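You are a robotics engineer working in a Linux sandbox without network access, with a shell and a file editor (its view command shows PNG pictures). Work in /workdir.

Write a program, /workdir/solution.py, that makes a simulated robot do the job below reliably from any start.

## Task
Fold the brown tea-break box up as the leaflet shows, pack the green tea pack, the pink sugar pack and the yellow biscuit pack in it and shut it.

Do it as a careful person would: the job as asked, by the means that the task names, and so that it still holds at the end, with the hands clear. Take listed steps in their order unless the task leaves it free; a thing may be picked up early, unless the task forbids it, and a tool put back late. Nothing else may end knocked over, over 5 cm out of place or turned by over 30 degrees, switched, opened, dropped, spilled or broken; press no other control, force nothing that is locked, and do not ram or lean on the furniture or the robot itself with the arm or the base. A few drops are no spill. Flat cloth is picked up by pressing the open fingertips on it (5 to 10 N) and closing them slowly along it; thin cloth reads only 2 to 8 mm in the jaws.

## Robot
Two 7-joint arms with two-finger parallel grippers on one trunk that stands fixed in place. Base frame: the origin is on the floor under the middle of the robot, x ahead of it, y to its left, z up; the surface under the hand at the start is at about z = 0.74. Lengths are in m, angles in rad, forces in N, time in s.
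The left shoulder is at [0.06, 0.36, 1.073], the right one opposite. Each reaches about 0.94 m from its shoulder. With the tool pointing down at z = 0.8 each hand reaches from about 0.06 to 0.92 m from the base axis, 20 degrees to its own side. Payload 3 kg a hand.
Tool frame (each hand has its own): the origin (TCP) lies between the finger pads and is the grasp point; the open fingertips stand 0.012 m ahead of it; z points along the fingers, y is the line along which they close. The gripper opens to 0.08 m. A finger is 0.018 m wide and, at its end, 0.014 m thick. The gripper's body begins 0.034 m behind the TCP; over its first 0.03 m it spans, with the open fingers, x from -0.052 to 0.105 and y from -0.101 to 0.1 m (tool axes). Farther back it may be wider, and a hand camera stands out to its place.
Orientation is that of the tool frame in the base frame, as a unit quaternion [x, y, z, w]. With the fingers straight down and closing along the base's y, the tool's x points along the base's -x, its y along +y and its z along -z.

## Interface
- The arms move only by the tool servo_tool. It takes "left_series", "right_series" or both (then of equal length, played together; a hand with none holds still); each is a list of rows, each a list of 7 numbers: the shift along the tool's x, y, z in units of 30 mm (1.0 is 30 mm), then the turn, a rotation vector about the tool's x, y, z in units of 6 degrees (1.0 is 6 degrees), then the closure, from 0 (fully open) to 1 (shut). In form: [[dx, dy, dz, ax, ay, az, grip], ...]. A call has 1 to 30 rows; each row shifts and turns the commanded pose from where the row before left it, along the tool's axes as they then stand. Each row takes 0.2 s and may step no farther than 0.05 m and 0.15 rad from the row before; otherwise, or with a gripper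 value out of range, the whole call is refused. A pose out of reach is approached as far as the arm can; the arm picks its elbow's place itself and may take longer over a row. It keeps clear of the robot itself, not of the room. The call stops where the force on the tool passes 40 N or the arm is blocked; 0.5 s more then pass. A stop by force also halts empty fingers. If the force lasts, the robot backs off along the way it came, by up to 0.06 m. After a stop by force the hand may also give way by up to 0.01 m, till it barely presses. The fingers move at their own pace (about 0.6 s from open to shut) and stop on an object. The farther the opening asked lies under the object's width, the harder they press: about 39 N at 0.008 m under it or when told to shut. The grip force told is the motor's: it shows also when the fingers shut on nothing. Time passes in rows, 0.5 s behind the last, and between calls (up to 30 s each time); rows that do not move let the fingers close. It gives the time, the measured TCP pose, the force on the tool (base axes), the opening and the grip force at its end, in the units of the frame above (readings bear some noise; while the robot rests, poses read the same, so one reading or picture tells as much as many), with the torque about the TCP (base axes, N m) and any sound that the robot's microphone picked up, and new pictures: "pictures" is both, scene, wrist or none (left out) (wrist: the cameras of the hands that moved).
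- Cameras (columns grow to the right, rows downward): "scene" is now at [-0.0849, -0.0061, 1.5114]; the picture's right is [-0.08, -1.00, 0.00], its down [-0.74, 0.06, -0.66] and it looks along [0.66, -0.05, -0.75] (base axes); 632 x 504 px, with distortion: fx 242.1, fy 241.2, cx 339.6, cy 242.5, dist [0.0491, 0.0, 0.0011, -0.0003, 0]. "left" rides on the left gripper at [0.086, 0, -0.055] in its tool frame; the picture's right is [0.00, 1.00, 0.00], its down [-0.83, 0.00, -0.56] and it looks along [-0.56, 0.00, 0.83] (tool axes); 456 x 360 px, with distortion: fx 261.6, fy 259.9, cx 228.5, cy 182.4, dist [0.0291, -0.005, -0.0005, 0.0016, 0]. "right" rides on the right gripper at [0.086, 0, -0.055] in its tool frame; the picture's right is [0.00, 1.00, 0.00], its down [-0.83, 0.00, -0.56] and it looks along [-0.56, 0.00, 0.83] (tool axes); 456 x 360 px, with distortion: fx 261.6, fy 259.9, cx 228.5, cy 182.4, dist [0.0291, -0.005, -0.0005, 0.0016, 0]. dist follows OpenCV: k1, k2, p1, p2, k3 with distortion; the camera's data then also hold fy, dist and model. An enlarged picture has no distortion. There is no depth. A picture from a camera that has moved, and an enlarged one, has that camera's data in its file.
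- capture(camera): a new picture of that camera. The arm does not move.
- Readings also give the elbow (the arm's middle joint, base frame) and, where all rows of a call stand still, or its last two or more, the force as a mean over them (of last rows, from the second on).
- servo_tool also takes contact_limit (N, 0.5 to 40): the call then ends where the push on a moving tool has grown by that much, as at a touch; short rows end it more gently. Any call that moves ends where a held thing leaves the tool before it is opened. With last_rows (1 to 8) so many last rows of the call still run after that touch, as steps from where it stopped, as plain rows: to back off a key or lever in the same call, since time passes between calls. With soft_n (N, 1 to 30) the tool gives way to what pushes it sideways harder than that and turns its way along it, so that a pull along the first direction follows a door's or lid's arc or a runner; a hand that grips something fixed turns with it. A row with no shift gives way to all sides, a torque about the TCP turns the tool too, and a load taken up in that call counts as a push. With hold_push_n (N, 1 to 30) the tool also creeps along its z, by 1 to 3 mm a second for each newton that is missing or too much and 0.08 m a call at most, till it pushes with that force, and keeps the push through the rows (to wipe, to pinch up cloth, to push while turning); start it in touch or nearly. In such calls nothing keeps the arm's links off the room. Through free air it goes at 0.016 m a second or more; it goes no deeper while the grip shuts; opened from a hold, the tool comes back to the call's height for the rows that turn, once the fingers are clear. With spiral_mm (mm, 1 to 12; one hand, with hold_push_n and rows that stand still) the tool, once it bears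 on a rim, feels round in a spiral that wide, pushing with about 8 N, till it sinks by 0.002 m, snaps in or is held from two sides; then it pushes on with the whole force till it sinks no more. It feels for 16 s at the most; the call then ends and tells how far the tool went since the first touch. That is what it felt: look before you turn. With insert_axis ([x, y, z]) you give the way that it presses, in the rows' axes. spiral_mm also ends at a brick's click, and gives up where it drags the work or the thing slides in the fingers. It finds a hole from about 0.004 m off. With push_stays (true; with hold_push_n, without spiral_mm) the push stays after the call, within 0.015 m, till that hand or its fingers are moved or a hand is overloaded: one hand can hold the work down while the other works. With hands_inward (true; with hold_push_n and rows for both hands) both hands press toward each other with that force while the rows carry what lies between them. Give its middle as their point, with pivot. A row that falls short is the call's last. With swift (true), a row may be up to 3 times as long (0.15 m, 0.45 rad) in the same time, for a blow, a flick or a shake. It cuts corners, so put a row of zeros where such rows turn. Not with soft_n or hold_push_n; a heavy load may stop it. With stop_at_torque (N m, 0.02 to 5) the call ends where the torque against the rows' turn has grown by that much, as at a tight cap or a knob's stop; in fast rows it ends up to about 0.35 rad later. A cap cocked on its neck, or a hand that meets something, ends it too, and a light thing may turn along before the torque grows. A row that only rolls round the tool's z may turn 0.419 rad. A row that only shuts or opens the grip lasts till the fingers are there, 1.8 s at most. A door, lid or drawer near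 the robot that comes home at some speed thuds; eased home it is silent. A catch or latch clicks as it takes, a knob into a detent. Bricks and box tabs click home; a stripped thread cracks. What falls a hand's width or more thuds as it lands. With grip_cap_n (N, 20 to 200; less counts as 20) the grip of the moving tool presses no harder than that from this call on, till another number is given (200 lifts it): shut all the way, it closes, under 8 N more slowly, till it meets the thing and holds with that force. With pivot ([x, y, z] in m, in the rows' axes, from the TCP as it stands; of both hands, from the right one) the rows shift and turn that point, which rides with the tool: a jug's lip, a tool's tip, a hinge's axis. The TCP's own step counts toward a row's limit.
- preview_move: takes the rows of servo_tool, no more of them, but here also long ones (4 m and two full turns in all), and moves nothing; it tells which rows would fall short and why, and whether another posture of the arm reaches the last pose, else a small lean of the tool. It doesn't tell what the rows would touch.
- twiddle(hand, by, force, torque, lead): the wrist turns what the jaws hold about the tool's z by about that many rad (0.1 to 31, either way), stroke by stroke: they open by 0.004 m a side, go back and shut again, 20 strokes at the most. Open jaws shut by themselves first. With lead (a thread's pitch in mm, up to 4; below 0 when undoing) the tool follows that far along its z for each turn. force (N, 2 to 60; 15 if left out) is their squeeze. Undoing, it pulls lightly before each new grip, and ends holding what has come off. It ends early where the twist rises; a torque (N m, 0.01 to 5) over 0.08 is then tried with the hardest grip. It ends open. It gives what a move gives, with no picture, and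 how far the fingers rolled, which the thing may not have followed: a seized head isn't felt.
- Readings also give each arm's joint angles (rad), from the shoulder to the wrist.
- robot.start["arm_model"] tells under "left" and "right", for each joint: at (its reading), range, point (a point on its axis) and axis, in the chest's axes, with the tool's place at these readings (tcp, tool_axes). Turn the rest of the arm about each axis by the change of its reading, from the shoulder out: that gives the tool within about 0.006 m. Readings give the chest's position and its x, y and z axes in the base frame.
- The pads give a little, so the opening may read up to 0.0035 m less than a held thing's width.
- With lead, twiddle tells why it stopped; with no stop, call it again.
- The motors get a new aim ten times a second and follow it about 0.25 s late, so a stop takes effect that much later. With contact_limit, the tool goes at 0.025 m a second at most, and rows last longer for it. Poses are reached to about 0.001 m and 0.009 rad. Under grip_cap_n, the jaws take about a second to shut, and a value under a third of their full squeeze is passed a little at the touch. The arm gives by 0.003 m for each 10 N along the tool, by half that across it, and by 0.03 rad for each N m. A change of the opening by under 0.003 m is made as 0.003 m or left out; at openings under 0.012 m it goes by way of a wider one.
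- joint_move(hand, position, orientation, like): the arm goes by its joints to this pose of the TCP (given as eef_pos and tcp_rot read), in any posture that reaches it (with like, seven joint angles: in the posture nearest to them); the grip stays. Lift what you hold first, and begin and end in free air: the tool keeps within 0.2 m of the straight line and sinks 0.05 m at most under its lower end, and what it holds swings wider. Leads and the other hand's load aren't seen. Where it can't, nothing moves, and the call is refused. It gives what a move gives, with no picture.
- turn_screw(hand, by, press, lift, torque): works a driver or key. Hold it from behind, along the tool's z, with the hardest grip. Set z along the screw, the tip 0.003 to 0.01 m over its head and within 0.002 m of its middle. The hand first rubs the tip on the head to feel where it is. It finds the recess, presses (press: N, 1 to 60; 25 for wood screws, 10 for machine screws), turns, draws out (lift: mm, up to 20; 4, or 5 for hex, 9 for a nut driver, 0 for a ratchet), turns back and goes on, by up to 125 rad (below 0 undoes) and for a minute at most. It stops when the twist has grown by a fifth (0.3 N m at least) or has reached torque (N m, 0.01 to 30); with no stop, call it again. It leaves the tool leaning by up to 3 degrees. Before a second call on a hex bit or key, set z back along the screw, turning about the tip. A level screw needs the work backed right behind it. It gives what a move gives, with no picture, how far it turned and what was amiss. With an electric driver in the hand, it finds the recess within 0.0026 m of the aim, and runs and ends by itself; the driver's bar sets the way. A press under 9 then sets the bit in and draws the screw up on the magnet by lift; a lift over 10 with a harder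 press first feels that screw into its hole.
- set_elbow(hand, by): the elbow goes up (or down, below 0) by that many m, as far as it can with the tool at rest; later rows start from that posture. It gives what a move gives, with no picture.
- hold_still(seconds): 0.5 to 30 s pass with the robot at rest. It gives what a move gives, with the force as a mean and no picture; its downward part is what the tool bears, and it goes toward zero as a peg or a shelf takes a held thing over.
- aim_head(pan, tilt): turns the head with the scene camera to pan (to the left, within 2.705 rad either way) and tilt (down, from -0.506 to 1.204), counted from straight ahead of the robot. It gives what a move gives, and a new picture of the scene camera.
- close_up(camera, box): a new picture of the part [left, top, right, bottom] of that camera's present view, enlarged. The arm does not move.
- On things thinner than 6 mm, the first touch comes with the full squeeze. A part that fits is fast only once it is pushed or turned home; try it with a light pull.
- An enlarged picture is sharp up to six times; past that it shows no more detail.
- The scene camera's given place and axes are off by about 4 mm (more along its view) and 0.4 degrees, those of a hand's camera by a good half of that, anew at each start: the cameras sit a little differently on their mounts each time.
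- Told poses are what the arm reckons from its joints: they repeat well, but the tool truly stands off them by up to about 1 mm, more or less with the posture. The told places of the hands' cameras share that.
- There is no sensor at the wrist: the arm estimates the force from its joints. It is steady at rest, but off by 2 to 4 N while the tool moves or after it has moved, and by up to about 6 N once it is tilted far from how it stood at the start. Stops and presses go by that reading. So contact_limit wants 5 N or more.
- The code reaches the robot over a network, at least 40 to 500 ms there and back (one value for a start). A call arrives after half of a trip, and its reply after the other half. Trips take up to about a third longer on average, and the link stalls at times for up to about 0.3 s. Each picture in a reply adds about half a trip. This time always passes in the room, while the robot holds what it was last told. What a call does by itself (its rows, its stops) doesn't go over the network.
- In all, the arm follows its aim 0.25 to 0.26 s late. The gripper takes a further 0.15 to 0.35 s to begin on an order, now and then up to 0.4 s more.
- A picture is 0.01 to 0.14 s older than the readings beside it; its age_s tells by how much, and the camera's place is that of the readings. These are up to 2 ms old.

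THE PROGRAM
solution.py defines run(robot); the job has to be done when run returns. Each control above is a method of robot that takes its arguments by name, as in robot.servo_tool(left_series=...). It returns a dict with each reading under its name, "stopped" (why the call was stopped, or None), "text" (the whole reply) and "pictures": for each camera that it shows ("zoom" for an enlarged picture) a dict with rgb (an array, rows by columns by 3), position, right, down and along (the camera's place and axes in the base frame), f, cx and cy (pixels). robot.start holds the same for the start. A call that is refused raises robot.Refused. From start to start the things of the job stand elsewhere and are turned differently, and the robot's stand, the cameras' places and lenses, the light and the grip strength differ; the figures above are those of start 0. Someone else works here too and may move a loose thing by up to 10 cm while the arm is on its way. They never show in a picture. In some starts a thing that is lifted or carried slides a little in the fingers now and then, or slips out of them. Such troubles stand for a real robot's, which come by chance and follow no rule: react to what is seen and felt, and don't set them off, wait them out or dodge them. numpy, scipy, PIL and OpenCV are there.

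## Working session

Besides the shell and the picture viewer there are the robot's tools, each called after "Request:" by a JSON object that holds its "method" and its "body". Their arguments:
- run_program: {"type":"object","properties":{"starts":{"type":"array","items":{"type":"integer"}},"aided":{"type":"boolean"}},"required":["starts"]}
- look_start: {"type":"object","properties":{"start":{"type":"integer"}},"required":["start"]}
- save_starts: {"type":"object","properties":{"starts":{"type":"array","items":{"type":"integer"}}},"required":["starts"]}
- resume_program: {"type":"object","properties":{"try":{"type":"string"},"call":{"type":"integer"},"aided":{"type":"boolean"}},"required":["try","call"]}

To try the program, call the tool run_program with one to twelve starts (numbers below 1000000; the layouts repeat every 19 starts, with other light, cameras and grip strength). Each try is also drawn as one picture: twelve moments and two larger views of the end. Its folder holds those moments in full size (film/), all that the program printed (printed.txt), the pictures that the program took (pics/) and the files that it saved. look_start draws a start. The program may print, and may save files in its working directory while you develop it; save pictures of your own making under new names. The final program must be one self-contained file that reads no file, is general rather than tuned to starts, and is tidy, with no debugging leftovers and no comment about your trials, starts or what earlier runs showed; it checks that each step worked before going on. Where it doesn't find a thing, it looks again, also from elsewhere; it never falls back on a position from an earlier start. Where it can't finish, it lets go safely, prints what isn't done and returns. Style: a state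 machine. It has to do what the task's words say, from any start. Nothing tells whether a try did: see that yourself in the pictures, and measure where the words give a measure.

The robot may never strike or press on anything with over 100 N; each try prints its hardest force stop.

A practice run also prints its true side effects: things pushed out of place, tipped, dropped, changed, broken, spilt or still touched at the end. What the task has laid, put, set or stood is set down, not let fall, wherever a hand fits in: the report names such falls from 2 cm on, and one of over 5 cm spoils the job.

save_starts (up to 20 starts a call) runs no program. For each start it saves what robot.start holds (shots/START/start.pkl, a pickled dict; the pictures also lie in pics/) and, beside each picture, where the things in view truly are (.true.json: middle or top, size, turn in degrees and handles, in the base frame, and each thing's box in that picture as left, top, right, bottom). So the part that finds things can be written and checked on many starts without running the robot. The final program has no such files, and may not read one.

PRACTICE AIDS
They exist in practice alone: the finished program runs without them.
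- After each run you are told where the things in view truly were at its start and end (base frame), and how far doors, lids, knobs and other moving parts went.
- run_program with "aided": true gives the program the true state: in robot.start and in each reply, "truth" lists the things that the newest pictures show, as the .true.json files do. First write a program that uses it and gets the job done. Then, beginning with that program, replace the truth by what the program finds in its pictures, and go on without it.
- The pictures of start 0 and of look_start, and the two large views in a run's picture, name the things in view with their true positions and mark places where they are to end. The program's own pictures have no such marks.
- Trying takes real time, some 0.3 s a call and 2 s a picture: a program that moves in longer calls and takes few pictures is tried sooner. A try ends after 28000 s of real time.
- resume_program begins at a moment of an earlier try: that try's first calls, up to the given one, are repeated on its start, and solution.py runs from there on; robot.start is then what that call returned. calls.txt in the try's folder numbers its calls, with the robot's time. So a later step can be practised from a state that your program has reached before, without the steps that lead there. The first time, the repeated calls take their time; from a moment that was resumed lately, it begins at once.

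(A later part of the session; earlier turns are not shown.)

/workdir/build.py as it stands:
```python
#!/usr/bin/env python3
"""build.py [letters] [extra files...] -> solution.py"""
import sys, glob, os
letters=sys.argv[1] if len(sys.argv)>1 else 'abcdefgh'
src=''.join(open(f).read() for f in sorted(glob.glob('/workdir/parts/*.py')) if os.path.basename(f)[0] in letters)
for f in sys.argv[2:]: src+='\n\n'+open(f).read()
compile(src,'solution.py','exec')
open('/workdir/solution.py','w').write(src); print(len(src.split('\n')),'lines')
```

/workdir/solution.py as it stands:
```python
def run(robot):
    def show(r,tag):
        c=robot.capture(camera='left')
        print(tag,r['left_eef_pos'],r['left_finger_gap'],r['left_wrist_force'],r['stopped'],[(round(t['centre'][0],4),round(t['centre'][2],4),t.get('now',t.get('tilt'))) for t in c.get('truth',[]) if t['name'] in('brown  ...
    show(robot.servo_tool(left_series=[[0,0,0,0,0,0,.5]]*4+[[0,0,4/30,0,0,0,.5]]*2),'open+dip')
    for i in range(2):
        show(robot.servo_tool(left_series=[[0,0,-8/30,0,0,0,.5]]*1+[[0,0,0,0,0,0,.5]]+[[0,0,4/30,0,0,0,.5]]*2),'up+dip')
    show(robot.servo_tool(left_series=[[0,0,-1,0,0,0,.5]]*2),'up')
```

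Request:
{"method": "resume_program", "body": {"try": "115_start151", "call": 74, "aided": true}}

```text
start 151: the program ran to its end; ended at 131 s after 8 calls; force stops 0; side effects: none; picture: runs/119_start151/film.png
truly, at the start (base frame, m): brown tea-break box middle [0.567, 0.023, 0.741], turned -106.0 degrees; green tea pack middle [0.753, 0.263, 0.749], turned -86.0 degrees; brown tea-break box inside top [0.571, 0.022, 0.743], turned -106.0 degrees; pink sugar pack middle [0.767, -0.322, 0.748], turned 16.0 degrees; yellow biscuit pack middle [0.54, -0.338, 0.749], turned 170.0 degrees; brown tea-break box right inner wall middle [0.512, -0.174, 0.741], turned to 0.0 degrees (shut 90.0, open 0.0); brown tea-break box right wall top middle [0.521, -0.141, 0.741], turned to 0.0 degrees (shut 90.0, open 0.0); brown tea-break box right outer wall middle [0.53, -0.107, 0.741], turned to -0.0 degrees (shut 90.0, open 0.0); brown tea-break box left front ear middle [0.515, 0.169, 0.741], turned to -0.0 degrees (shut 90.0, open 0.0); brown tea-break box right back ear middle [0.619, -0.123, 0.741], turned to 0.0 degrees (shut 90.0, open 0.0); brown tea-break box right front ear middle [0.447, -0.074, 0.741], turned to -0.0 degrees (shut 90.0, open 0.0); brown tea-break box left wall top middle [0.613, 0.187, 0.741], turned to 0.0 degrees (shut 90.0, open 0.0); brown tea-break box left outer wall middle [0.603, 0.153, 0.741], turned to -0.0 degrees (shut 90.0, open 0.0); brown tea-break box left inner wall middle [0.622, 0.22, 0.741], turned to 0.0 degrees (shut 90.0, open 0.0); brown tea-break box right lid wing middle [0.709, -0.137, 0.741], turned to 0.0 degrees (shut 90.0, open 0.0); brown tea-break box front wall middle [0.48, 0.047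, 0.741], turned to 0.0 degrees (shut 90.0, open 0.0)
truly, at the end (base frame, m): brown tea-break box middle [0.549, 0.0, 0.748], turned -90.0 degrees; brown tea-break box inside top [0.553, 0.0, 0.749], turned -90.0 degrees; pink sugar pack middle [0.767, -0.322, 0.748], turned 16.0 degrees; yellow biscuit pack middle [0.54, -0.338, 0.749], turned 170.0 degrees; brown tea-break box front wall middle [0.483, 0.0, 0.785], turned to 69.7 degrees (shut 90.0, open 0.0); brown tea-break box left front ear middle [0.483, 0.127, 0.784], turned to 0.0 degrees (shut 90.0, open 0.0); brown tea-break box left outer wall middle [0.549, 0.135, 0.748], turned to 0.2 degrees (shut 90.0, open 0.0); brown tea-break box left wall top middle [0.549, 0.17, 0.748], turned to -0.0 degrees (shut 90.0, open 0.0); brown tea-break box right front ear middle [0.483, -0.126, 0.784], turned to 0.0 degrees (shut 90.0, open 0.0); brown tea-break box back wall middle [0.639, 0.0, 0.742], turned to 7.0 degrees (shut 90.0, open 0.0); brown tea-break box left inner wall middle [0.549, 0.205, 0.748], turned to -0.0 degrees (shut 90.0, open 0.0); brown tea-break box right outer wall middle [0.549, -0.135, 0.748], turned to 0.0 degrees (shut 90.0, open 0.0); brown tea-break box right wall top middle [0.549, -0.169, 0.748], turned to -0.0 degrees (shut 90.0, open 0.0); brown tea-break box right back ear middle [0.637, -0.126, 0.742], turned to 0.1 degrees (shut 90.0, open 0.0); brown tea-break box right inner wall middle [0.549, -0.204, 0.748], turned to -0.0 degrees (shut 90.0, open 0.0); brown tea-break box lid middle [0.728, 0.0, 0.742], turned to -1.0 degrees (shut 90.0, open 0.0)
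truly, parts that move: brown tea-break box right inner wall turns from 90 (shut) to 0 (open) degrees: 0 at the start, 0 to 0 on the way, -0 at the end; brown tea-break box right wall top turns from 90 (shut) to 0 (open) degrees: 0 at the start, 0 to 0 on the way, -0 at the end; brown tea-break box right outer wall turns from 90 (shut) to 0 (open) degrees: -0 at the start, -0 to 0.2 on the way, 0 at the end; brown tea-break box left front ear turns from 90 (shut) to 0 (open) degrees: -0 at the start, -0 to -0 on the way, 0 at the end; brown tea-break box right back ear turns from 90 (shut) to 0 (open) degrees: 0 at the start, 0 to 0.1 on the way, 0.1 at the end; brown tea-break box right front ear turns from 90 (shut) to 0 (open) degrees: -0 at the start, -0 to -0 on the way, 0 at the end; brown tea-break box left wall top turns from 90 (shut) to 0 (open) degrees: 0 at the start, 0 to 0 on the way, -0 at the end; brown tea-break box left outer wall turns from 90 (shut) to 0 (open) degrees: -0 at the start, -0 to 0.4 on the way, 0.2 at the end
open+dip [0.4731, 0.0453, 0.7869] 0.0403 [-0.5, 1.6, 14.9] None [(0.547, 0.741, 0), (0.49, 0.773, 94.1)]
up+dip [0.4702, 0.0452, 0.7802] 0.0403 [-1.2, -1.9, -0.3] None [(0.549, 0.747, 6), (0.482, 0.784, 70.0)]
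up+dip [0.4707, 0.0453, 0.7803] 0.0403 [-0.8, -0.4, 0.8] None [(0.549, 0.748, 6), (0.482, 0.784, 69.7)]
up [0.4702, 0.0446, 0.8401] 0.0403 [0.0, -1.0, 0.4] None [(0.549, 0.748, 6), (0.483, 0.785, 69.7)]
```

```bash
cd /workdir && cp versions/v3.py solution.py && ./build.py abcde && diff solution.py versions/v3.py && echo same; wc -l solution.py; ls
```

```text
1884 lines
same
1883 solution.py
__pycache__
build.py
cams.pkl
cfg.py
dev.py
devtail.py
earsim.py
ed.py
ends.py
fstat.py
ikfit.py
kin.py
last.sh
lay.py
leaf.py
lib.py
mm.py
model.py
mont.py
over.py
packs_in.py
parts
pics
reach.py
runs
shots
solution.py
start0
steps.py
sum.sh
t.py
t2.py
t3.py
tops.py
versions
viz.py
x
```

```bash
cd /workdir && cat parts/e_job.py
```

```text
# ------------------------------------------------------------------------------------ the job

class State(Enum):
    SURVEY = "find the blank and the packs"
    CLEAR_TABLE = "make room for folding"
    FRONT_WALL = "fold the front wall up"
    PLACE_BLANK = "turn the blank square"
    BACK_WALL = "fold the back wall up"
    EARS = "fold the four ears in"
    SIDE_WALLS = "roll the side walls over the ears till they click"
    PACK = "lay the three packs in the box"
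    WINGS = "fold the lid's wings and tuck flap"
    SHUT = "shut the lid"
    DONE = "done"


class Moved(Trouble):
    """A thing is no longer where it was seen."""


class Slipped(Trouble):
    """A thing slid in the fingers or out of them."""


MOUNT_SPREAD = {"scene": (4, 4, 6, 0.4, 0.4, 0.4), "left": (2.4,) * 3 + (0.24,) * 3,
                "right": (2.4,) * 3 + (0.24,) * 3}
# How each pack goes in, side by side: X on the way down and at the release, the hand's tilt toward X,
# and the fingertips' height at the pick and at the release.  The second one pushes the first home.
Slot = namedtuple("Slot", "down_x final_x tilt pick_z final_z")
SLOTS = {"pink": Slot(-42, -49, 12, 6, 17), "yellow": Slot(8, -14, 0, 9, 23), "green": Slot(45.5, 45.5, -7, 9, 28.5)}
CARRY_Z = 38
# A carried pack: the hand, how the pack sat in it at first, and the way back to where it lay.
Load = namedtuple("Load", "side name seat way_back")
# The angles of a side flap's outer wall, top and inner wall, from flat to locked.
ROLL_STAGES = [(0, 0, 0), (15, 0, 0), (30, 0, 0), (45, 10, 10), (50, 30, 35), (50, 50, 65), (65, 55, 70), (90, 81, 98)]
WING_IN = 80.5  # the least angle at which a wing slides in past its wall
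# The room that the box and the hands need behind the base's middle, with the lid upright and lying flat.
ROOM_UPRIGHT, ROOM_FLAT = 215, 338


def any_of(crease, angles):
    """The choices for a crease that may stand at any of the angles."""
    return [{crease: angle} for angle in angles]


def flap_at(side, angles):
    return {part(side, name): angle for name, angle in zip(("outer", "top", "inner"), angles)}


def lying(back=18):
    """The choices for a blank of which nothing but the front and the back wall may be up."""
    return any_of("base", range(0, 19, 3)), any_of("back", range(0, back + 1, 3)), any_of("front", range(0, 90, 8))


class Job:
    """What is known about the things, and one method for each state, which gives the next state."""

    def __init__(self, robot):
        self.arms = Arms(robot)
        self.eyes = Eyes(self.arms)
        self.shape, self.support, self.packs = None, None, {}
        self.surround, self.barred, self.far_limit = None, None, None
        self.grip, self.held_at, self.pins, self.load = None, None, set(), None
        self.locked, self.half_done = set(), []

    @property
    def box(self):
        return place_of(self.shape)

    @property
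    def table(self):
        return self.shape["z"] if self.shape else TABLE_HEIGHT

    def work_place(self, y=0.0, room=ROOM_UPRIGHT):
        """A place square to the robot that leaves this much room behind the base's middle."""
        return Place(min(530, self.far_limit - room), y, -90, self.table)

    def flat_place(self):
        return self.work_place(room=ROOM_FLAT)

    # ---- looking

    def box_views(self, hands=(), margin=35):
        points = np.concatenate(panel_outlines(self.shape))
        shifts = margin * vec((1, 1, 0), (1, -1, 0), (-1, 1, 0), (-1, -1, 0))
        scene = self.eyes.close_up((points[:, None] + shifts).reshape(-1, 3))
        return [scene] + [self.eyes.from_hand(side) for side in hands]

    def fit(self, views, shape, unsure):
        free = {crease for crease in FLAT if shape[crease]} - ({"front", "back"} if self.locked else set())
        free -= {part(side, name) for side in self.locked for name in ("outer", "top", "inner", *EAR_STROKES)}
        for choices in unsure:
            shape = search_folds(views, shape, choices)
            free |= set(choices[0])
        return fit_box(views, shape, dict(x=8, y=8, yaw=3, **{crease: 1 + 4 * (crease in free) for crease in FLAT}))

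    def look(self, hands=(), unsure=()):
        """Measure the box anew.  unsure: lists of choices for creases that may stand anyhow."""
        for lost in (False, True):
            views = self.box_views(hands, margin=130 if lost else 35)
            shape = search_box(views[0], self.shape, 120, 40) if lost else self.shape
            fit = self.fit(views, shape, [*self.half_done, *unsure])
            found, sought = sum(fit.support.values())
            if found > 0.6 * sought and max(fit.doubt["x"], fit.doubt["y"], 2 * fit.doubt["yaw"]) < 2:
                self.shape, self.support = fit.shape, fit.support
                return views
        raise Trouble("the box is not seen clearly")

    def measure_folds(self, creases):
        """The least angle at which some flaps stay; one whose edges are not seen there counts as flat."""
        self.look(HAND, unsure=[any_of(crease, range(-60, 101, 10)) for crease in creases])
        for crease in creases:
            found, sought = self.support[crease]
            if found < 0.7 * max(sought, 80):
                self.shape[crease] = 0
        return min(self.shape[crease] for crease in creases)

    def confirm_box(self, hands):
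        """With the hands poised over the box, make sure that it has not been moved meanwhile."""
        before = self.box
        self.look(hands)
        if np.linalg.norm(self.box.origin - before.origin) > 5 or abs(wrap(self.box.yaw - before.yaw)) > 2:
            raise Moved("the box was moved")
        return self.box

    def locate(self, name):
        """Find a pack on the table: where it was, anywhere, and at last with the hands' cameras."""
        def views():
            if name in self.packs:
                yield self.eyes.around(self.packs[name].origin, 180)
            self.park()
            yield self.eyes.whole_table()
            for x, roll in ((420, 0), (600, 0), (600, 120)):
                self.arms.move({side: [Pose(vec(x, -side * 300, self.table + 290),
                                            turn(EZ, side * roll) @ DOWN, OPEN)] for side in HAND})
                yield from map(self.eyes.from_hand, HAND)

        for view in views():
            if place := find_pack(view, name, self.table):
                self.packs[name] = place
                return place
        raise Trouble(f"the {name} pack is not found")

    # ---- holding and letting go

    def park(self, *sides):
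        """Take the hands up and out of the way, outward first so that they pass clear of the box."""
        sides = [side for side in sides or HAND if not self.arms.in_posture(side, PARKED_JOINTS[side])]
        paths, middle = {}, self.shape["y"] if self.shape else 0
        for side in sides:
            aim = self.arms.aim[side]
            x, y, z = aim.pos
            outside = vec(max(x, 420), -side * max(-side * y, 220 - side * middle), max(z, self.table + 140))
            paths[side] = [upright(side, aim)._replace(pos=outside)]
        with suppress(Stopped):
            self.arms.move(paths)
        for side in sides:
            home = partial(self.arms.take_posture, side, parked(side, self.table), PARKED_JOINTS[side])
            try:
                home()
            except Stopped:  # reaching forward draws the elbow in
                self.arms.go(side, Pose(vec(600, -side * 260, self.table + 270), DOWN, OPEN))
                home()

    def pin(self, side, pose_at, top, force):
        """Press with the fingertips on something whose top is at a height."""
        self.pins.add(side)
        self.arms.go(side, pose_at(top + 13))
        self.arms.go(side, pose_at(top + 3.5), speed=40)
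        before, sink = self.arms.force(side)[2], 1.0
        for _ in range(3):
            self.arms.go(side, pose_at(top).pushing(force * sink), speed=12)
            share = (before - self.arms.force(side)[2]) / force[2]
            if share < 0.25:
                raise Trouble("the fingertips do not bear on anything")
            if 0.8 < share < 1.05:
                return
            sink += 0.93 - share

    def unpin(self, side, height=70):
        aim = self.arms.aim[side].lasting(1)
        self.arms.go(side, aim.raised(12), speed=25)
        self.arms.go(side, aim.raised(height))
        self.pins.discard(side)

    def catch_edge(self, side, edge):
        """Get a pad under the front edge of the pinned blank; gives the pad's angle, bite, lean and depth."""
        arms, base = self.arms, self.shape["base"] + self.shape["back"]
        ahead, height = sum(length * vec(cos(angle), sin(angle)) for length, angle in (
            (BASE_DEPTH, base), (FRONT_REACH - BASE_DEPTH, base + self.shape["front"])))
        if height > 10:
            angle, bite = heading(ahead, height), FRONT_REACH + 0.5 - np.hypot(ahead, height)
            lean = np.clip(height / 1.5, 8, 20)
            depth = min(height - 1.5 - 14 * sin(lean), 20)
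            arms.go(side, edge(angle + 3, bite - 15, lean), edge(angle, bite - 11, lean, depth), speed=80)
            arms.go(side, edge(angle, bite, lean, depth), speed=30)
            return angle, bite, lean, depth

        def flat(angle, bite):
            return edge(angle, bite, *EDGE_WALK[0][1:])

        def push():
            """The pad's push along the card, less what the table's friction may add to it."""
            force = arms.force(side) - idle
            return force @ self.box.way(0, -cos(angle), sin(angle)) - 0.6 * max(force[2], 0) * (not angle)

        for _ in range(3):
            arms.go(side, flat(0, -6).raised(14))
            arms.go(side, flat(0, -6).raised(4), speed=40)
            idle, angle = arms.force(side), 0
            with suppress(Stopped):
                arms.go(side, flat(0, -6).raised(-0.3), speed=6)
            for bite in np.arange(1.5, 8, 0.9):
                arms.go(side, flat(0, bite), speed=12)
                if push() > 7:
                    break
            arms.go(side, flat(-0.7, bite), speed=12)
            for angle, lean, depth, corner, rock in EDGE_WALK:
                arms.go(side, edge(angle, bite, lean, depth, corner, rock), speed=20, spin=20)
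                bite += np.clip((8 - push()) / 4, -0.7, 1.5)
            if push() > 3:
                return angle, bite - 1, lean, depth
            arms.go(side, edge(angle, -10, lean), speed=60)
        raise Trouble("the front edge slips off the pad")

    def holding(self, angle=None, gap=0):
        return on_front_wall(self.held_at, self.grip, angle or self.shape["front"], gap)

    def take_front(self, grip):
        """Grip the front wall; closing, the jaws draw it upright and the crease slides under them."""
        def hand(gap):
            return on_front_wall(self.box, grip, self.shape["front"] + base, gap, base, hand=90)

        side, base = grip.side, self.shape["base"]
        over = hand(50).backed(50)
        way = [aside(self.box, side, -115), over.moved(self.box.way(0, -56))] if self.locked else [over.raised(60)]
        self.arms.arrive({side: way + [over]})
        box = self.confirm_box([side])
        self.arms.go(side, hand(50), speed=80)
        self.grip, self.held_at = grip, box
        self.arms.go(side, hand(0).lasting(6))
        x, y, z = box.world((0, box.local(hand(0).pos)[1] + 59, 0))
        self.held_at = Place(x, y, box.yaw, z)
        self.shape.update(x=x, y=y, front=90, base=0, back=base + self.shape["back"])
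        self.arms.go(side, self.holding().raised(3), speed=60)
        self.seat()

    def drag(self, places):
        """Slide the box over the table by its front wall, and set it down."""
        side = self.grip.side
        self.arms.go(side, *(on_front_wall(place, self.grip, 90).raised(1) for place in places),
                     speed=90, spin=22)
        self.held_at = place = places[-1]
        self.shape.update(x=place.origin[0], y=place.origin[1], yaw=wrap(place.yaw), front=90)
        self.seat()

    def seat(self):
        """Lower the gripped wall till the base bears on the table; that tells where it is gripped."""
        side = self.grip.side
        touched = self.arms.gap(side) > 1.2 and self.arms.feel(side, self.holding().raised(-16), 6, speed=14)
        if not touched or self.arms.gap(side) > 7:
            raise Trouble("the front wall is not between the fingers")
        self.grip = self.grip._replace(reach=self.held_at.local(self.arms.pose(side).pos)[2] - CARD / 2)

    def release_front(self):
        side, box = self.grip.side, self.held_at
        self.arms.go(side, self.holding(), speed=30, loose=True)
        free = self.holding(gap=40).lasting(4)
        over = free.backed(50).lasting(1)
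        way = [over.moved(box.way(0, -56)), aside(box, side, -115)] if self.locked else [over.raised(60)]
        self.grip = None
        self.arms.go(side, free, over, *way, loose=True)
        if not self.locked:
            self.shape["front"] = min(self.shape["front"], 72)

    def hold_box(self, side, y, x=68, lean=10):
        """With one hand, bring the box to the work place and hold it down there by its front wall."""
        if self.grip and self.grip.side == side:
            return
        if self.grip:
            self.release_front()
        self.park()
        self.look(unsure=[] if self.locked else [any_of("front", range(45, 95, 5))])
        grip, goal = Grip(side, side * x, side, lean), self.work_place(y)
        self.take_front(grip)
        self.drag(drag_places(self.held_at, goal))
        self.shape["front"] = 90 if self.locked else 80
        self.arms.go(side, self.holding(), self.holding().pushing(-22 * EZ), speed=15)

    def roll_flap(self, side):
        """Tilt the box for a fingertip to get under a flap's end; swing the flap up and over the ears."""
        arms, box, wall = self.arms, self.box, 90 if self.locked else 80

        def finger(x, z):
            return inner_finger(box, side, (side * x, -30, z), 42, 14)

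        def on_ear(y, z):
            return inner_finger(box, side, (side * 108, y, z), 0, 0, lean=25)

        if not self.locked:
            arms.go(side, on_ear(10, 90))
            arms.go(side, on_ear(20, 62), on_ear(18, 50), on_ear(20, 62), speed=35)
            arms.go(side, on_ear(10, 90), abreast(box, side))
        arms.arrive({side: [finger(244, 70), finger(244, 22)]})
        arms.move({side: [finger(244, 4)], -side: [self.holding(wall + 3).raised(22)]}, speed=50)
        idle, x = arms.force(side), 238.5
        while x > 233.5:
            x -= 1.3
            arms.go(side, finger(x, 4), speed=20)
            if (arms.force(side) - idle) @ box.way(side, 0) > 3.8:
                break
        arms.move({side: [finger(x - 1, 4), finger(x - 2.5, 4)],
                   -side: [self.holding(wall + 2).raised(11), self.holding(wall).raised(4),
                           self.holding(wall).pushing(-15 * EZ).lasting(4)]}, speed=30)
        arms.go(side, finger(x - 6, 14), finger(x - 13, 30), finger(205, 56), finger(180, 82), finger(150, 98),
< truncated lines 318-548 >
...    found, sought = sum(fit.support.values())
        if found < 0.88 * sought:
            raise Moved("the views of the blank do not agree")
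        self.shape = fit.shape
        self.packs = {name: find_pack(table, name, self.table) or self.locate(name) for name in PACKS}
        things = panel_outlines(self.shape) + [pack_corners(*pack) for pack in self.packs.items()]
        self.surround = surroundings(table, self.table, things)
        self.barred = barred_places(table, self.table, self.surround, middle[0] + 100)
        behind = self.surround.taken[:, abs(Room.YS) < 140].any(axis=1) & (Room.XS > middle[0] + 100)
        self.far_limit = Room.XS[behind].min(initial=Room.XS[-1])
        return State.CLEAR_TABLE

    def clear_table(self):
        """Move aside the packs that lie where the blank or the fingers will pass."""
        places = drag_places(self.box, self.flat_place(), self.far_limit - 15, self.shape)
        places += [self.work_place(y, room) for y in (-50, 50) for room in (ROOM_UPRIGHT, ROOM_FLAT)]
        outlines = []
        for index, place in enumerate(places):
            upright = {"back": 90} if index >= len(places) - 4 else {}
            outlines += panel_outlines(dict(self.shape, x=place.origin[0], y=place.origin[1], yaw=place.yaw, **upright))
        outlines.append(self.work_place().world([(x, y, 0) for x in (-270, 270) for y in (-60, 0)]))
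        passage = Room(outlines)
        for name, place in self.packs.items():
            if passage.clearance(pack_points(name, place)) > 8:
                continue
            others = Room([pack_corners(*pack) for pack in self.packs.items() if pack[0] != name])
            if spot := parking_spot(name, place, passage, others, self.surround):
                side = self.pick(name, 6)
                self.carry(pack_grip(side, spot, CARRY_Z, gentle_gap(name)), speed=150)
                self.set_down()
                self.packs[name] = spot
                self.arms.go(side, self.arms.aim[side].raised(100))
                self.park(side)
        return State.FRONT_WALL

    def front_wall(self):
        """Raise the base by the front edge, grip the front wall and bring it down upright."""
        self.look(unsure=lying())
        if self.shape["front"] > 45:
            return State.PLACE_BLANK
        arms, box = self.arms, self.box
        ways = (way for way in lifting_options(box)[:8] if arms.can_follow(lifting_stages(box, *way)))
        grip, pin = next(ways, (None, None))
        if not grip:
            raise Trouble("the arms cannot both reach the blank")
        side = grip.side
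        arms.arrive({hand: [pose] for hand, pose in lifting_stages(box, grip, pin)[0].items()})
        box = self.confirm_box(HAND)
        edge = partial(at_front_edge, box, grip)
        self.pin(-side, lambda z: on_back_wall(box, pin, z), CARD, box.way(0, -pin.lean / 8, -28))
        angle, bite, lean, depth = self.catch_edge(side, edge)
        arms.go(side, *(edge(a, bite, b, depth) for a, b in np.linspace((angle, lean), (30, 22), 5)), speed=50)
        arms.go(side, edge(34, bite, 22, (depth + 25) / 2), edge(39, bite, 22, 25), speed=30)
        arms.go(side, *(edge(39, bite, 22, 25, gap=gap) for gap in range(72, -1, -8)),
                edge(39, bite + 3, 22, 25, gap=0).lasting(3))
        if arms.gap(side) < 1.2:
            raise Trouble("the front wall is not between the fingers")
        self.grip, self.held_at = grip._replace(reach=50), box
        arms.wait(4)
        self.unpin(-side)
        self.park(-side)
        arms.go(side, *(on_front_wall(box, self.grip, angle, base=base)
                        for base, angle in ((30, 72), (23, 80), (15, 88), (4, 90))), speed=80)
        self.shape.update(front=90, base=0, back=12)
        self.seat()
        arms.go(side, *map(self.holding, (100, 110, 120)), speed=80, spin=23)
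        arms.wait(7)
        arms.go(side, *map(self.holding, (105, 90, 75)), speed=100)
        self.shape["front"] = 75
        self.release_front()
        self.park()
        self.shape.update(front=66, base=12, back=0)
        self.look(unsure=lying())
        if self.shape["front"] < 45:
            raise Trouble("the front wall does not stay up")
        return State.PLACE_BLANK

    def place_blank(self):
        """Slide the blank square in front of the robot, with new grips where one will not do."""
        self.look(unsure=lying())
        box, goal = self.box, self.flat_place()
        roomy = self.far_limit - box.origin[0] > ROOM_FLAT - 8
        if roomy and abs(wrap(box.yaw - goal.yaw)) < 5 and np.linalg.norm(box.origin - goal.origin) < 30:
            return State.BACK_WALL
        places = drag_places(box, goal, self.far_limit - 15, self.shape)
        for grip, count in dragging_options(places):
            stages = [on_front_wall(box, grip, 90).raised(75)]
            stages += [on_front_wall(place, grip, 90) for place in [box] + places[:count][::-3][::-1]]
            if self.arms.can_follow([{grip.side: pose} for pose in stages]):
                self.take_front(grip)
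                self.drag(places[1:count])
                self.release_front()
                self.park()
                return State.PLACE_BLANK
        raise Trouble("no hand can turn the blank")

    def back_wall(self):
        """Hold a flap down, swing the lid up and press the back wall far over the base.

        The swing is slow, so that the crease yields before its spring can turn the blank.
        """
        self.look(unsure=lying(back=108))
        arms, box, start = self.arms, self.box, self.shape["base"] + self.shape["back"]
        if start > 85:
            return State.EARS
        start = start if start < 30 else min(start - 6, 65)
        arms.arrive({-1: [on_flap(box, -1, 70)], 1: [behind_lid(box, 1, start, -14).raised(110)]})
        box = self.confirm_box(HAND)
        self.pin(-1, lambda z: on_flap(box, -1, z), CARD, -30 * EZ)

        def lid(angle, bite=3):
            return behind_lid(box, 1, angle, bite, under=12 * (angle < 65))

        arms.go(1, lid(start, -14), speed=120)
        arms.go(1, lid(start), speed=30)
        arms.go(1, *map(lid, np.linspace(start, max(start, 40), 4)), speed=60)
        arms.go(1, *(lid(angle) for angle in range(50, 141, 10) if angle > start), speed=15)
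        arms.go(1, on_back(box, 1, 140, 145, 118), on_back(box, 1, 140, 140), on_back(box, 1, 138, 55), speed=40)
        for angle in (146, 152, 158, 163, 167, 171, 175):
            arms.go(1, on_back(box, 1, angle, 55), speed=25)
            if arms.force(1)[2] > 24:
                break
        arms.wait(12)
        self.shape.update({part(side, "back ear"): -35 for side in HAND})  # the base has bent them back
        arms.go(1, on_back(box, 1, 138, 55), on_back(box, 1, 135, 140), on_back(box, 1, 135, 145, 118), speed=60)
        arms.go(1, *map(lid, range(130, 69, -10)), speed=120)
        arms.go(1, lid(70).moved(box.way(45, 25)), upright(1, lid(70)).moved(box.way(130, 25)))
        self.unpin(-1, 110)
        self.park()
        self.shape.update({"right wing": 5}, base=0, back=97, lid=2)
        self.look(unsure=[any_of("back", range(10, 110, 4)), any_of("front", range(45, 80, 5))])
        if self.shape["back"] < 85:
            raise Trouble("the back wall does not stay up")
        return State.EARS

    def ears(self):
        """One hand holds the box; a finger of the other sweeps the ears of its side inward."""
        sides = [side for side in (1, -1) if min(self.shape[part(side, ear)] for ear in EAR_STROKES) < 70]
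        if not sides:
            return State.SIDE_WALLS
        arms, side = self.arms, sides[0]
        self.hold_box(-side, 50 * side)
        self.look([-side])
        box = self.box
        if self.shape[part(side, "back ear")] < 5:
            arms.go(side, behind_ear(box, side, 108, 110, 215), behind_ear(box, side, 108, 45, 140))
            arms.go(side, behind_ear(box, side, 106), behind_ear(box, side, 42), speed=80)
            arms.wait(4)
            arms.go(side, behind_ear(box, side, 65), behind_ear(box, side, 65, 45, 175), speed=100)
            arms.go(side, aside(box, side))
        arms.go(side, abreast(box, side))
        for ear, wall in (("front ear", self.shape["front"]), ("back ear", 90)):
            if self.shape[part(side, ear)] < 70:
                stroke = ear_stroke(box, side, ear, wall)
                arms.arrive({side: stroke[:1]})
                arms.go(side, *stroke[1:], speed=80, spin=29)
                arms.wait(5)
                arms.go(side, *stroke[-2:-6:-1], stroke[-5].moved(box.way(side * 50, -10, 50)), speed=150)
        self.shape["back"] = 87
        arms.go(side, abreast(box, side))
        if self.measure_folds([part(side, ear) for ear in EAR_STROKES]) < 70:
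            raise Trouble(f"an ear at the {HAND[side]} does not stay in")
        return State.EARS

    def side_walls(self):
        """Roll a side flap over the ears and lock it; with both done, bring the box to the middle."""
        sides = [side for side in (-1, 1) if side not in self.locked]
        if not sides:
            if self.grip:
                self.park(-self.grip.side)
                self.drag(drag_places(self.held_at, self.work_place()))
                self.release_front()
            return State.PACK
        arms, side = self.arms, sides[0]
        if self.half_done:
            self.look()
        outer, top, inner = (self.shape[crease] for crease in flap_at(side, ROLL_STAGES[0]))
        if outer < 80 or inner < 85:
            self.hold_box(-side, 50 * side)
            arms.go(side, abreast(self.box, side))
            self.look(HAND)
            self.half_done = [[flap_at(side, angles) for angles in ROLL_STAGES]]
            arms.sounds.clear()
            if top + inner < 60:
                self.roll_flap(side)
            else:
                self.right_flap(side, outer)
            self.lock_wall(side)
        self.half_done = []
        self.locked.add(side)
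        self.shape.update(flap_at(side, ROLL_STAGES[-1]), **{part(side, ear): 90 for ear in EAR_STROKES}, back=89)
        return State.SIDE_WALLS

    def pack(self):
        """Lay the packs side by side on the base, clear of the walls where the lid's flaps go."""
        self.park()
        view = self.look()[0]
        names = [name for name in SLOTS if not pack_in_box(view, name, self.box)]
        if not names:
            return State.WINGS
        arms, name = self.arms, names[0]
        slot, (length, width, _) = SLOTS[name], PACKS[name]
        side = self.pick(name, slot.pick_z)
        box = self.box

        def carrying(x, y, z, tilt=slot.tilt, gap=gentle_gap(name)):
            return box.pose((x, y - 8, z), leaning(EX, tilt), -EY, gap)

        lane, aim = carrying(side * 268, -15, CARRY_Z, 0), arms.aim[side]
        outside = vec(aim.pos[0], -side * max(-side * aim.pos[1], -side * lane.pos[1]), aim.pos[2])
        self.carry(aim._replace(pos=outside), aim._replace(pos=lane.pos), lane, speed=180)
        self.look([side])
        box = self.box
        self.carry(carrying(side * 240, -15, 100, 0), carrying(slot.down_x, 0, 100))
        forward, down, pitch = self.slip()
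        if abs(forward) > 12 or abs(down) > 6 or abs(pitch) > 8:
            raise Slipped(f"the {name} pack slid in the fingers")
        y, z = min(8, 56.5 - length / 2) + forward, slot.final_z + max(down, 0)
        arms.go(side, carrying(slot.down_x, forward, 85))
        if not arms.feel(side, carrying(slot.down_x, forward, z), 8):
            arms.feel(side, carrying(slot.final_x, y, z), 8)
        elif arms.pose(side).pos[2] > self.table + 65:
            raise Slipped(f"the {name} pack came down on the rim")
        free = arms.aim[side].opened(width + 5, 5)
        self.load = None
        del self.packs[name]
        arms.go(side, free, free.backed(70).lasting(1), carrying(0, -10, 100, 0, OPEN),
                carrying(side * 300, -40, 150, 0, OPEN), loose=True)
        return State.PACK

    def wings(self):
        """Fold each wing till it stands square enough to slide in past its wall."""
        sides = [side for side in (-1, 1) if self.shape[part(side, "wing")] < WING_IN - 1.5]
        if not sides:
            return State.SHUT
        side = sides[0]
        self.hold_box(-side, 0, *((68, 10) if self.shape[part(-side, "wing")] < 45 else (30, 3)))
        self.arms.go(side, aside(self.box, side))
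        self.look(HAND)
        for gap in (18.5, 15.5, 12.5):
            self.pinch_wing(side, gap)
            if self.shape["tuck"] < 12:
                self.crease_tuck(side)
            self.arms.go(side, aside(self.box, side))
            if self.measure_folds([part(side, "wing")]) > WING_IN:
                return State.WINGS
        raise Trouble(f"the {HAND[side]} wing does not stay folded")

    def shut(self):
        """Bend the tuck flap under, carry the lid down so that the flap goes in, and press it shut."""
        if self.grip:
            self.release_front()
        self.park()
        if self.half_done:
            if self.inspect_lid():
                return State.DONE
            if self.shape["lid"] > 20:
                raise Trouble("the lid stands half shut")
            self.half_done = []
            return State.WINGS
        self.look()
        self.arms.arrive({-1: [on_rim(self.box, -1, 125, 150, -110), on_rim(self.box, -1, 95, y=-75)]})
        box = self.confirm_box([-1])
        self.pin(-1, lambda z: on_rim(box, -1, z), 63.5, -20 * EZ)
        self.half_done = [[dict(lid=lid, tuck=tuck) for lid in range(0, 92, 7) for tuck in (25, 60, 90)]]
        if self.shape["tuck"] < 55:
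            self.bend_tuck()
        self.lower_lid()
        self.park()
        if not self.inspect_lid():
            raise Trouble("the lid does not stay shut")
        return State.DONE

    def step(self, state):
        return getattr(self, state.name.lower())()


def let_go(job, robot):
    """Free the hands; a move that is stopped on the way is taken up again."""
    for _ in range(3):
        with suppress(Trouble, robot.Refused):
            return job.let_go()


def run(robot):
    job, state, visits, setbacks = Job(robot), State.SURVEY, Counter(), Counter()
    while state is not State.DONE and visits[state] < 20 and setbacks[state] <= 4:
        visits[state] += 1
        try:
            state = job.step(state)
        except (Trouble, robot.Refused, ValueError) as trouble:
            print(f"Trying to {state.value}: {trouble}.")
            setbacks[state] += 0.5 if isinstance(trouble, (Moved, Slipped)) else 1
            let_go(job, robot)
    if state is State.DONE:
        print("The box is folded, packed and shut.")
    else:
        let_go(job, robot)
        states = list(State)
        print("Not done:", "; ".join(left.value for left in states[states.index(state):-1]))
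```

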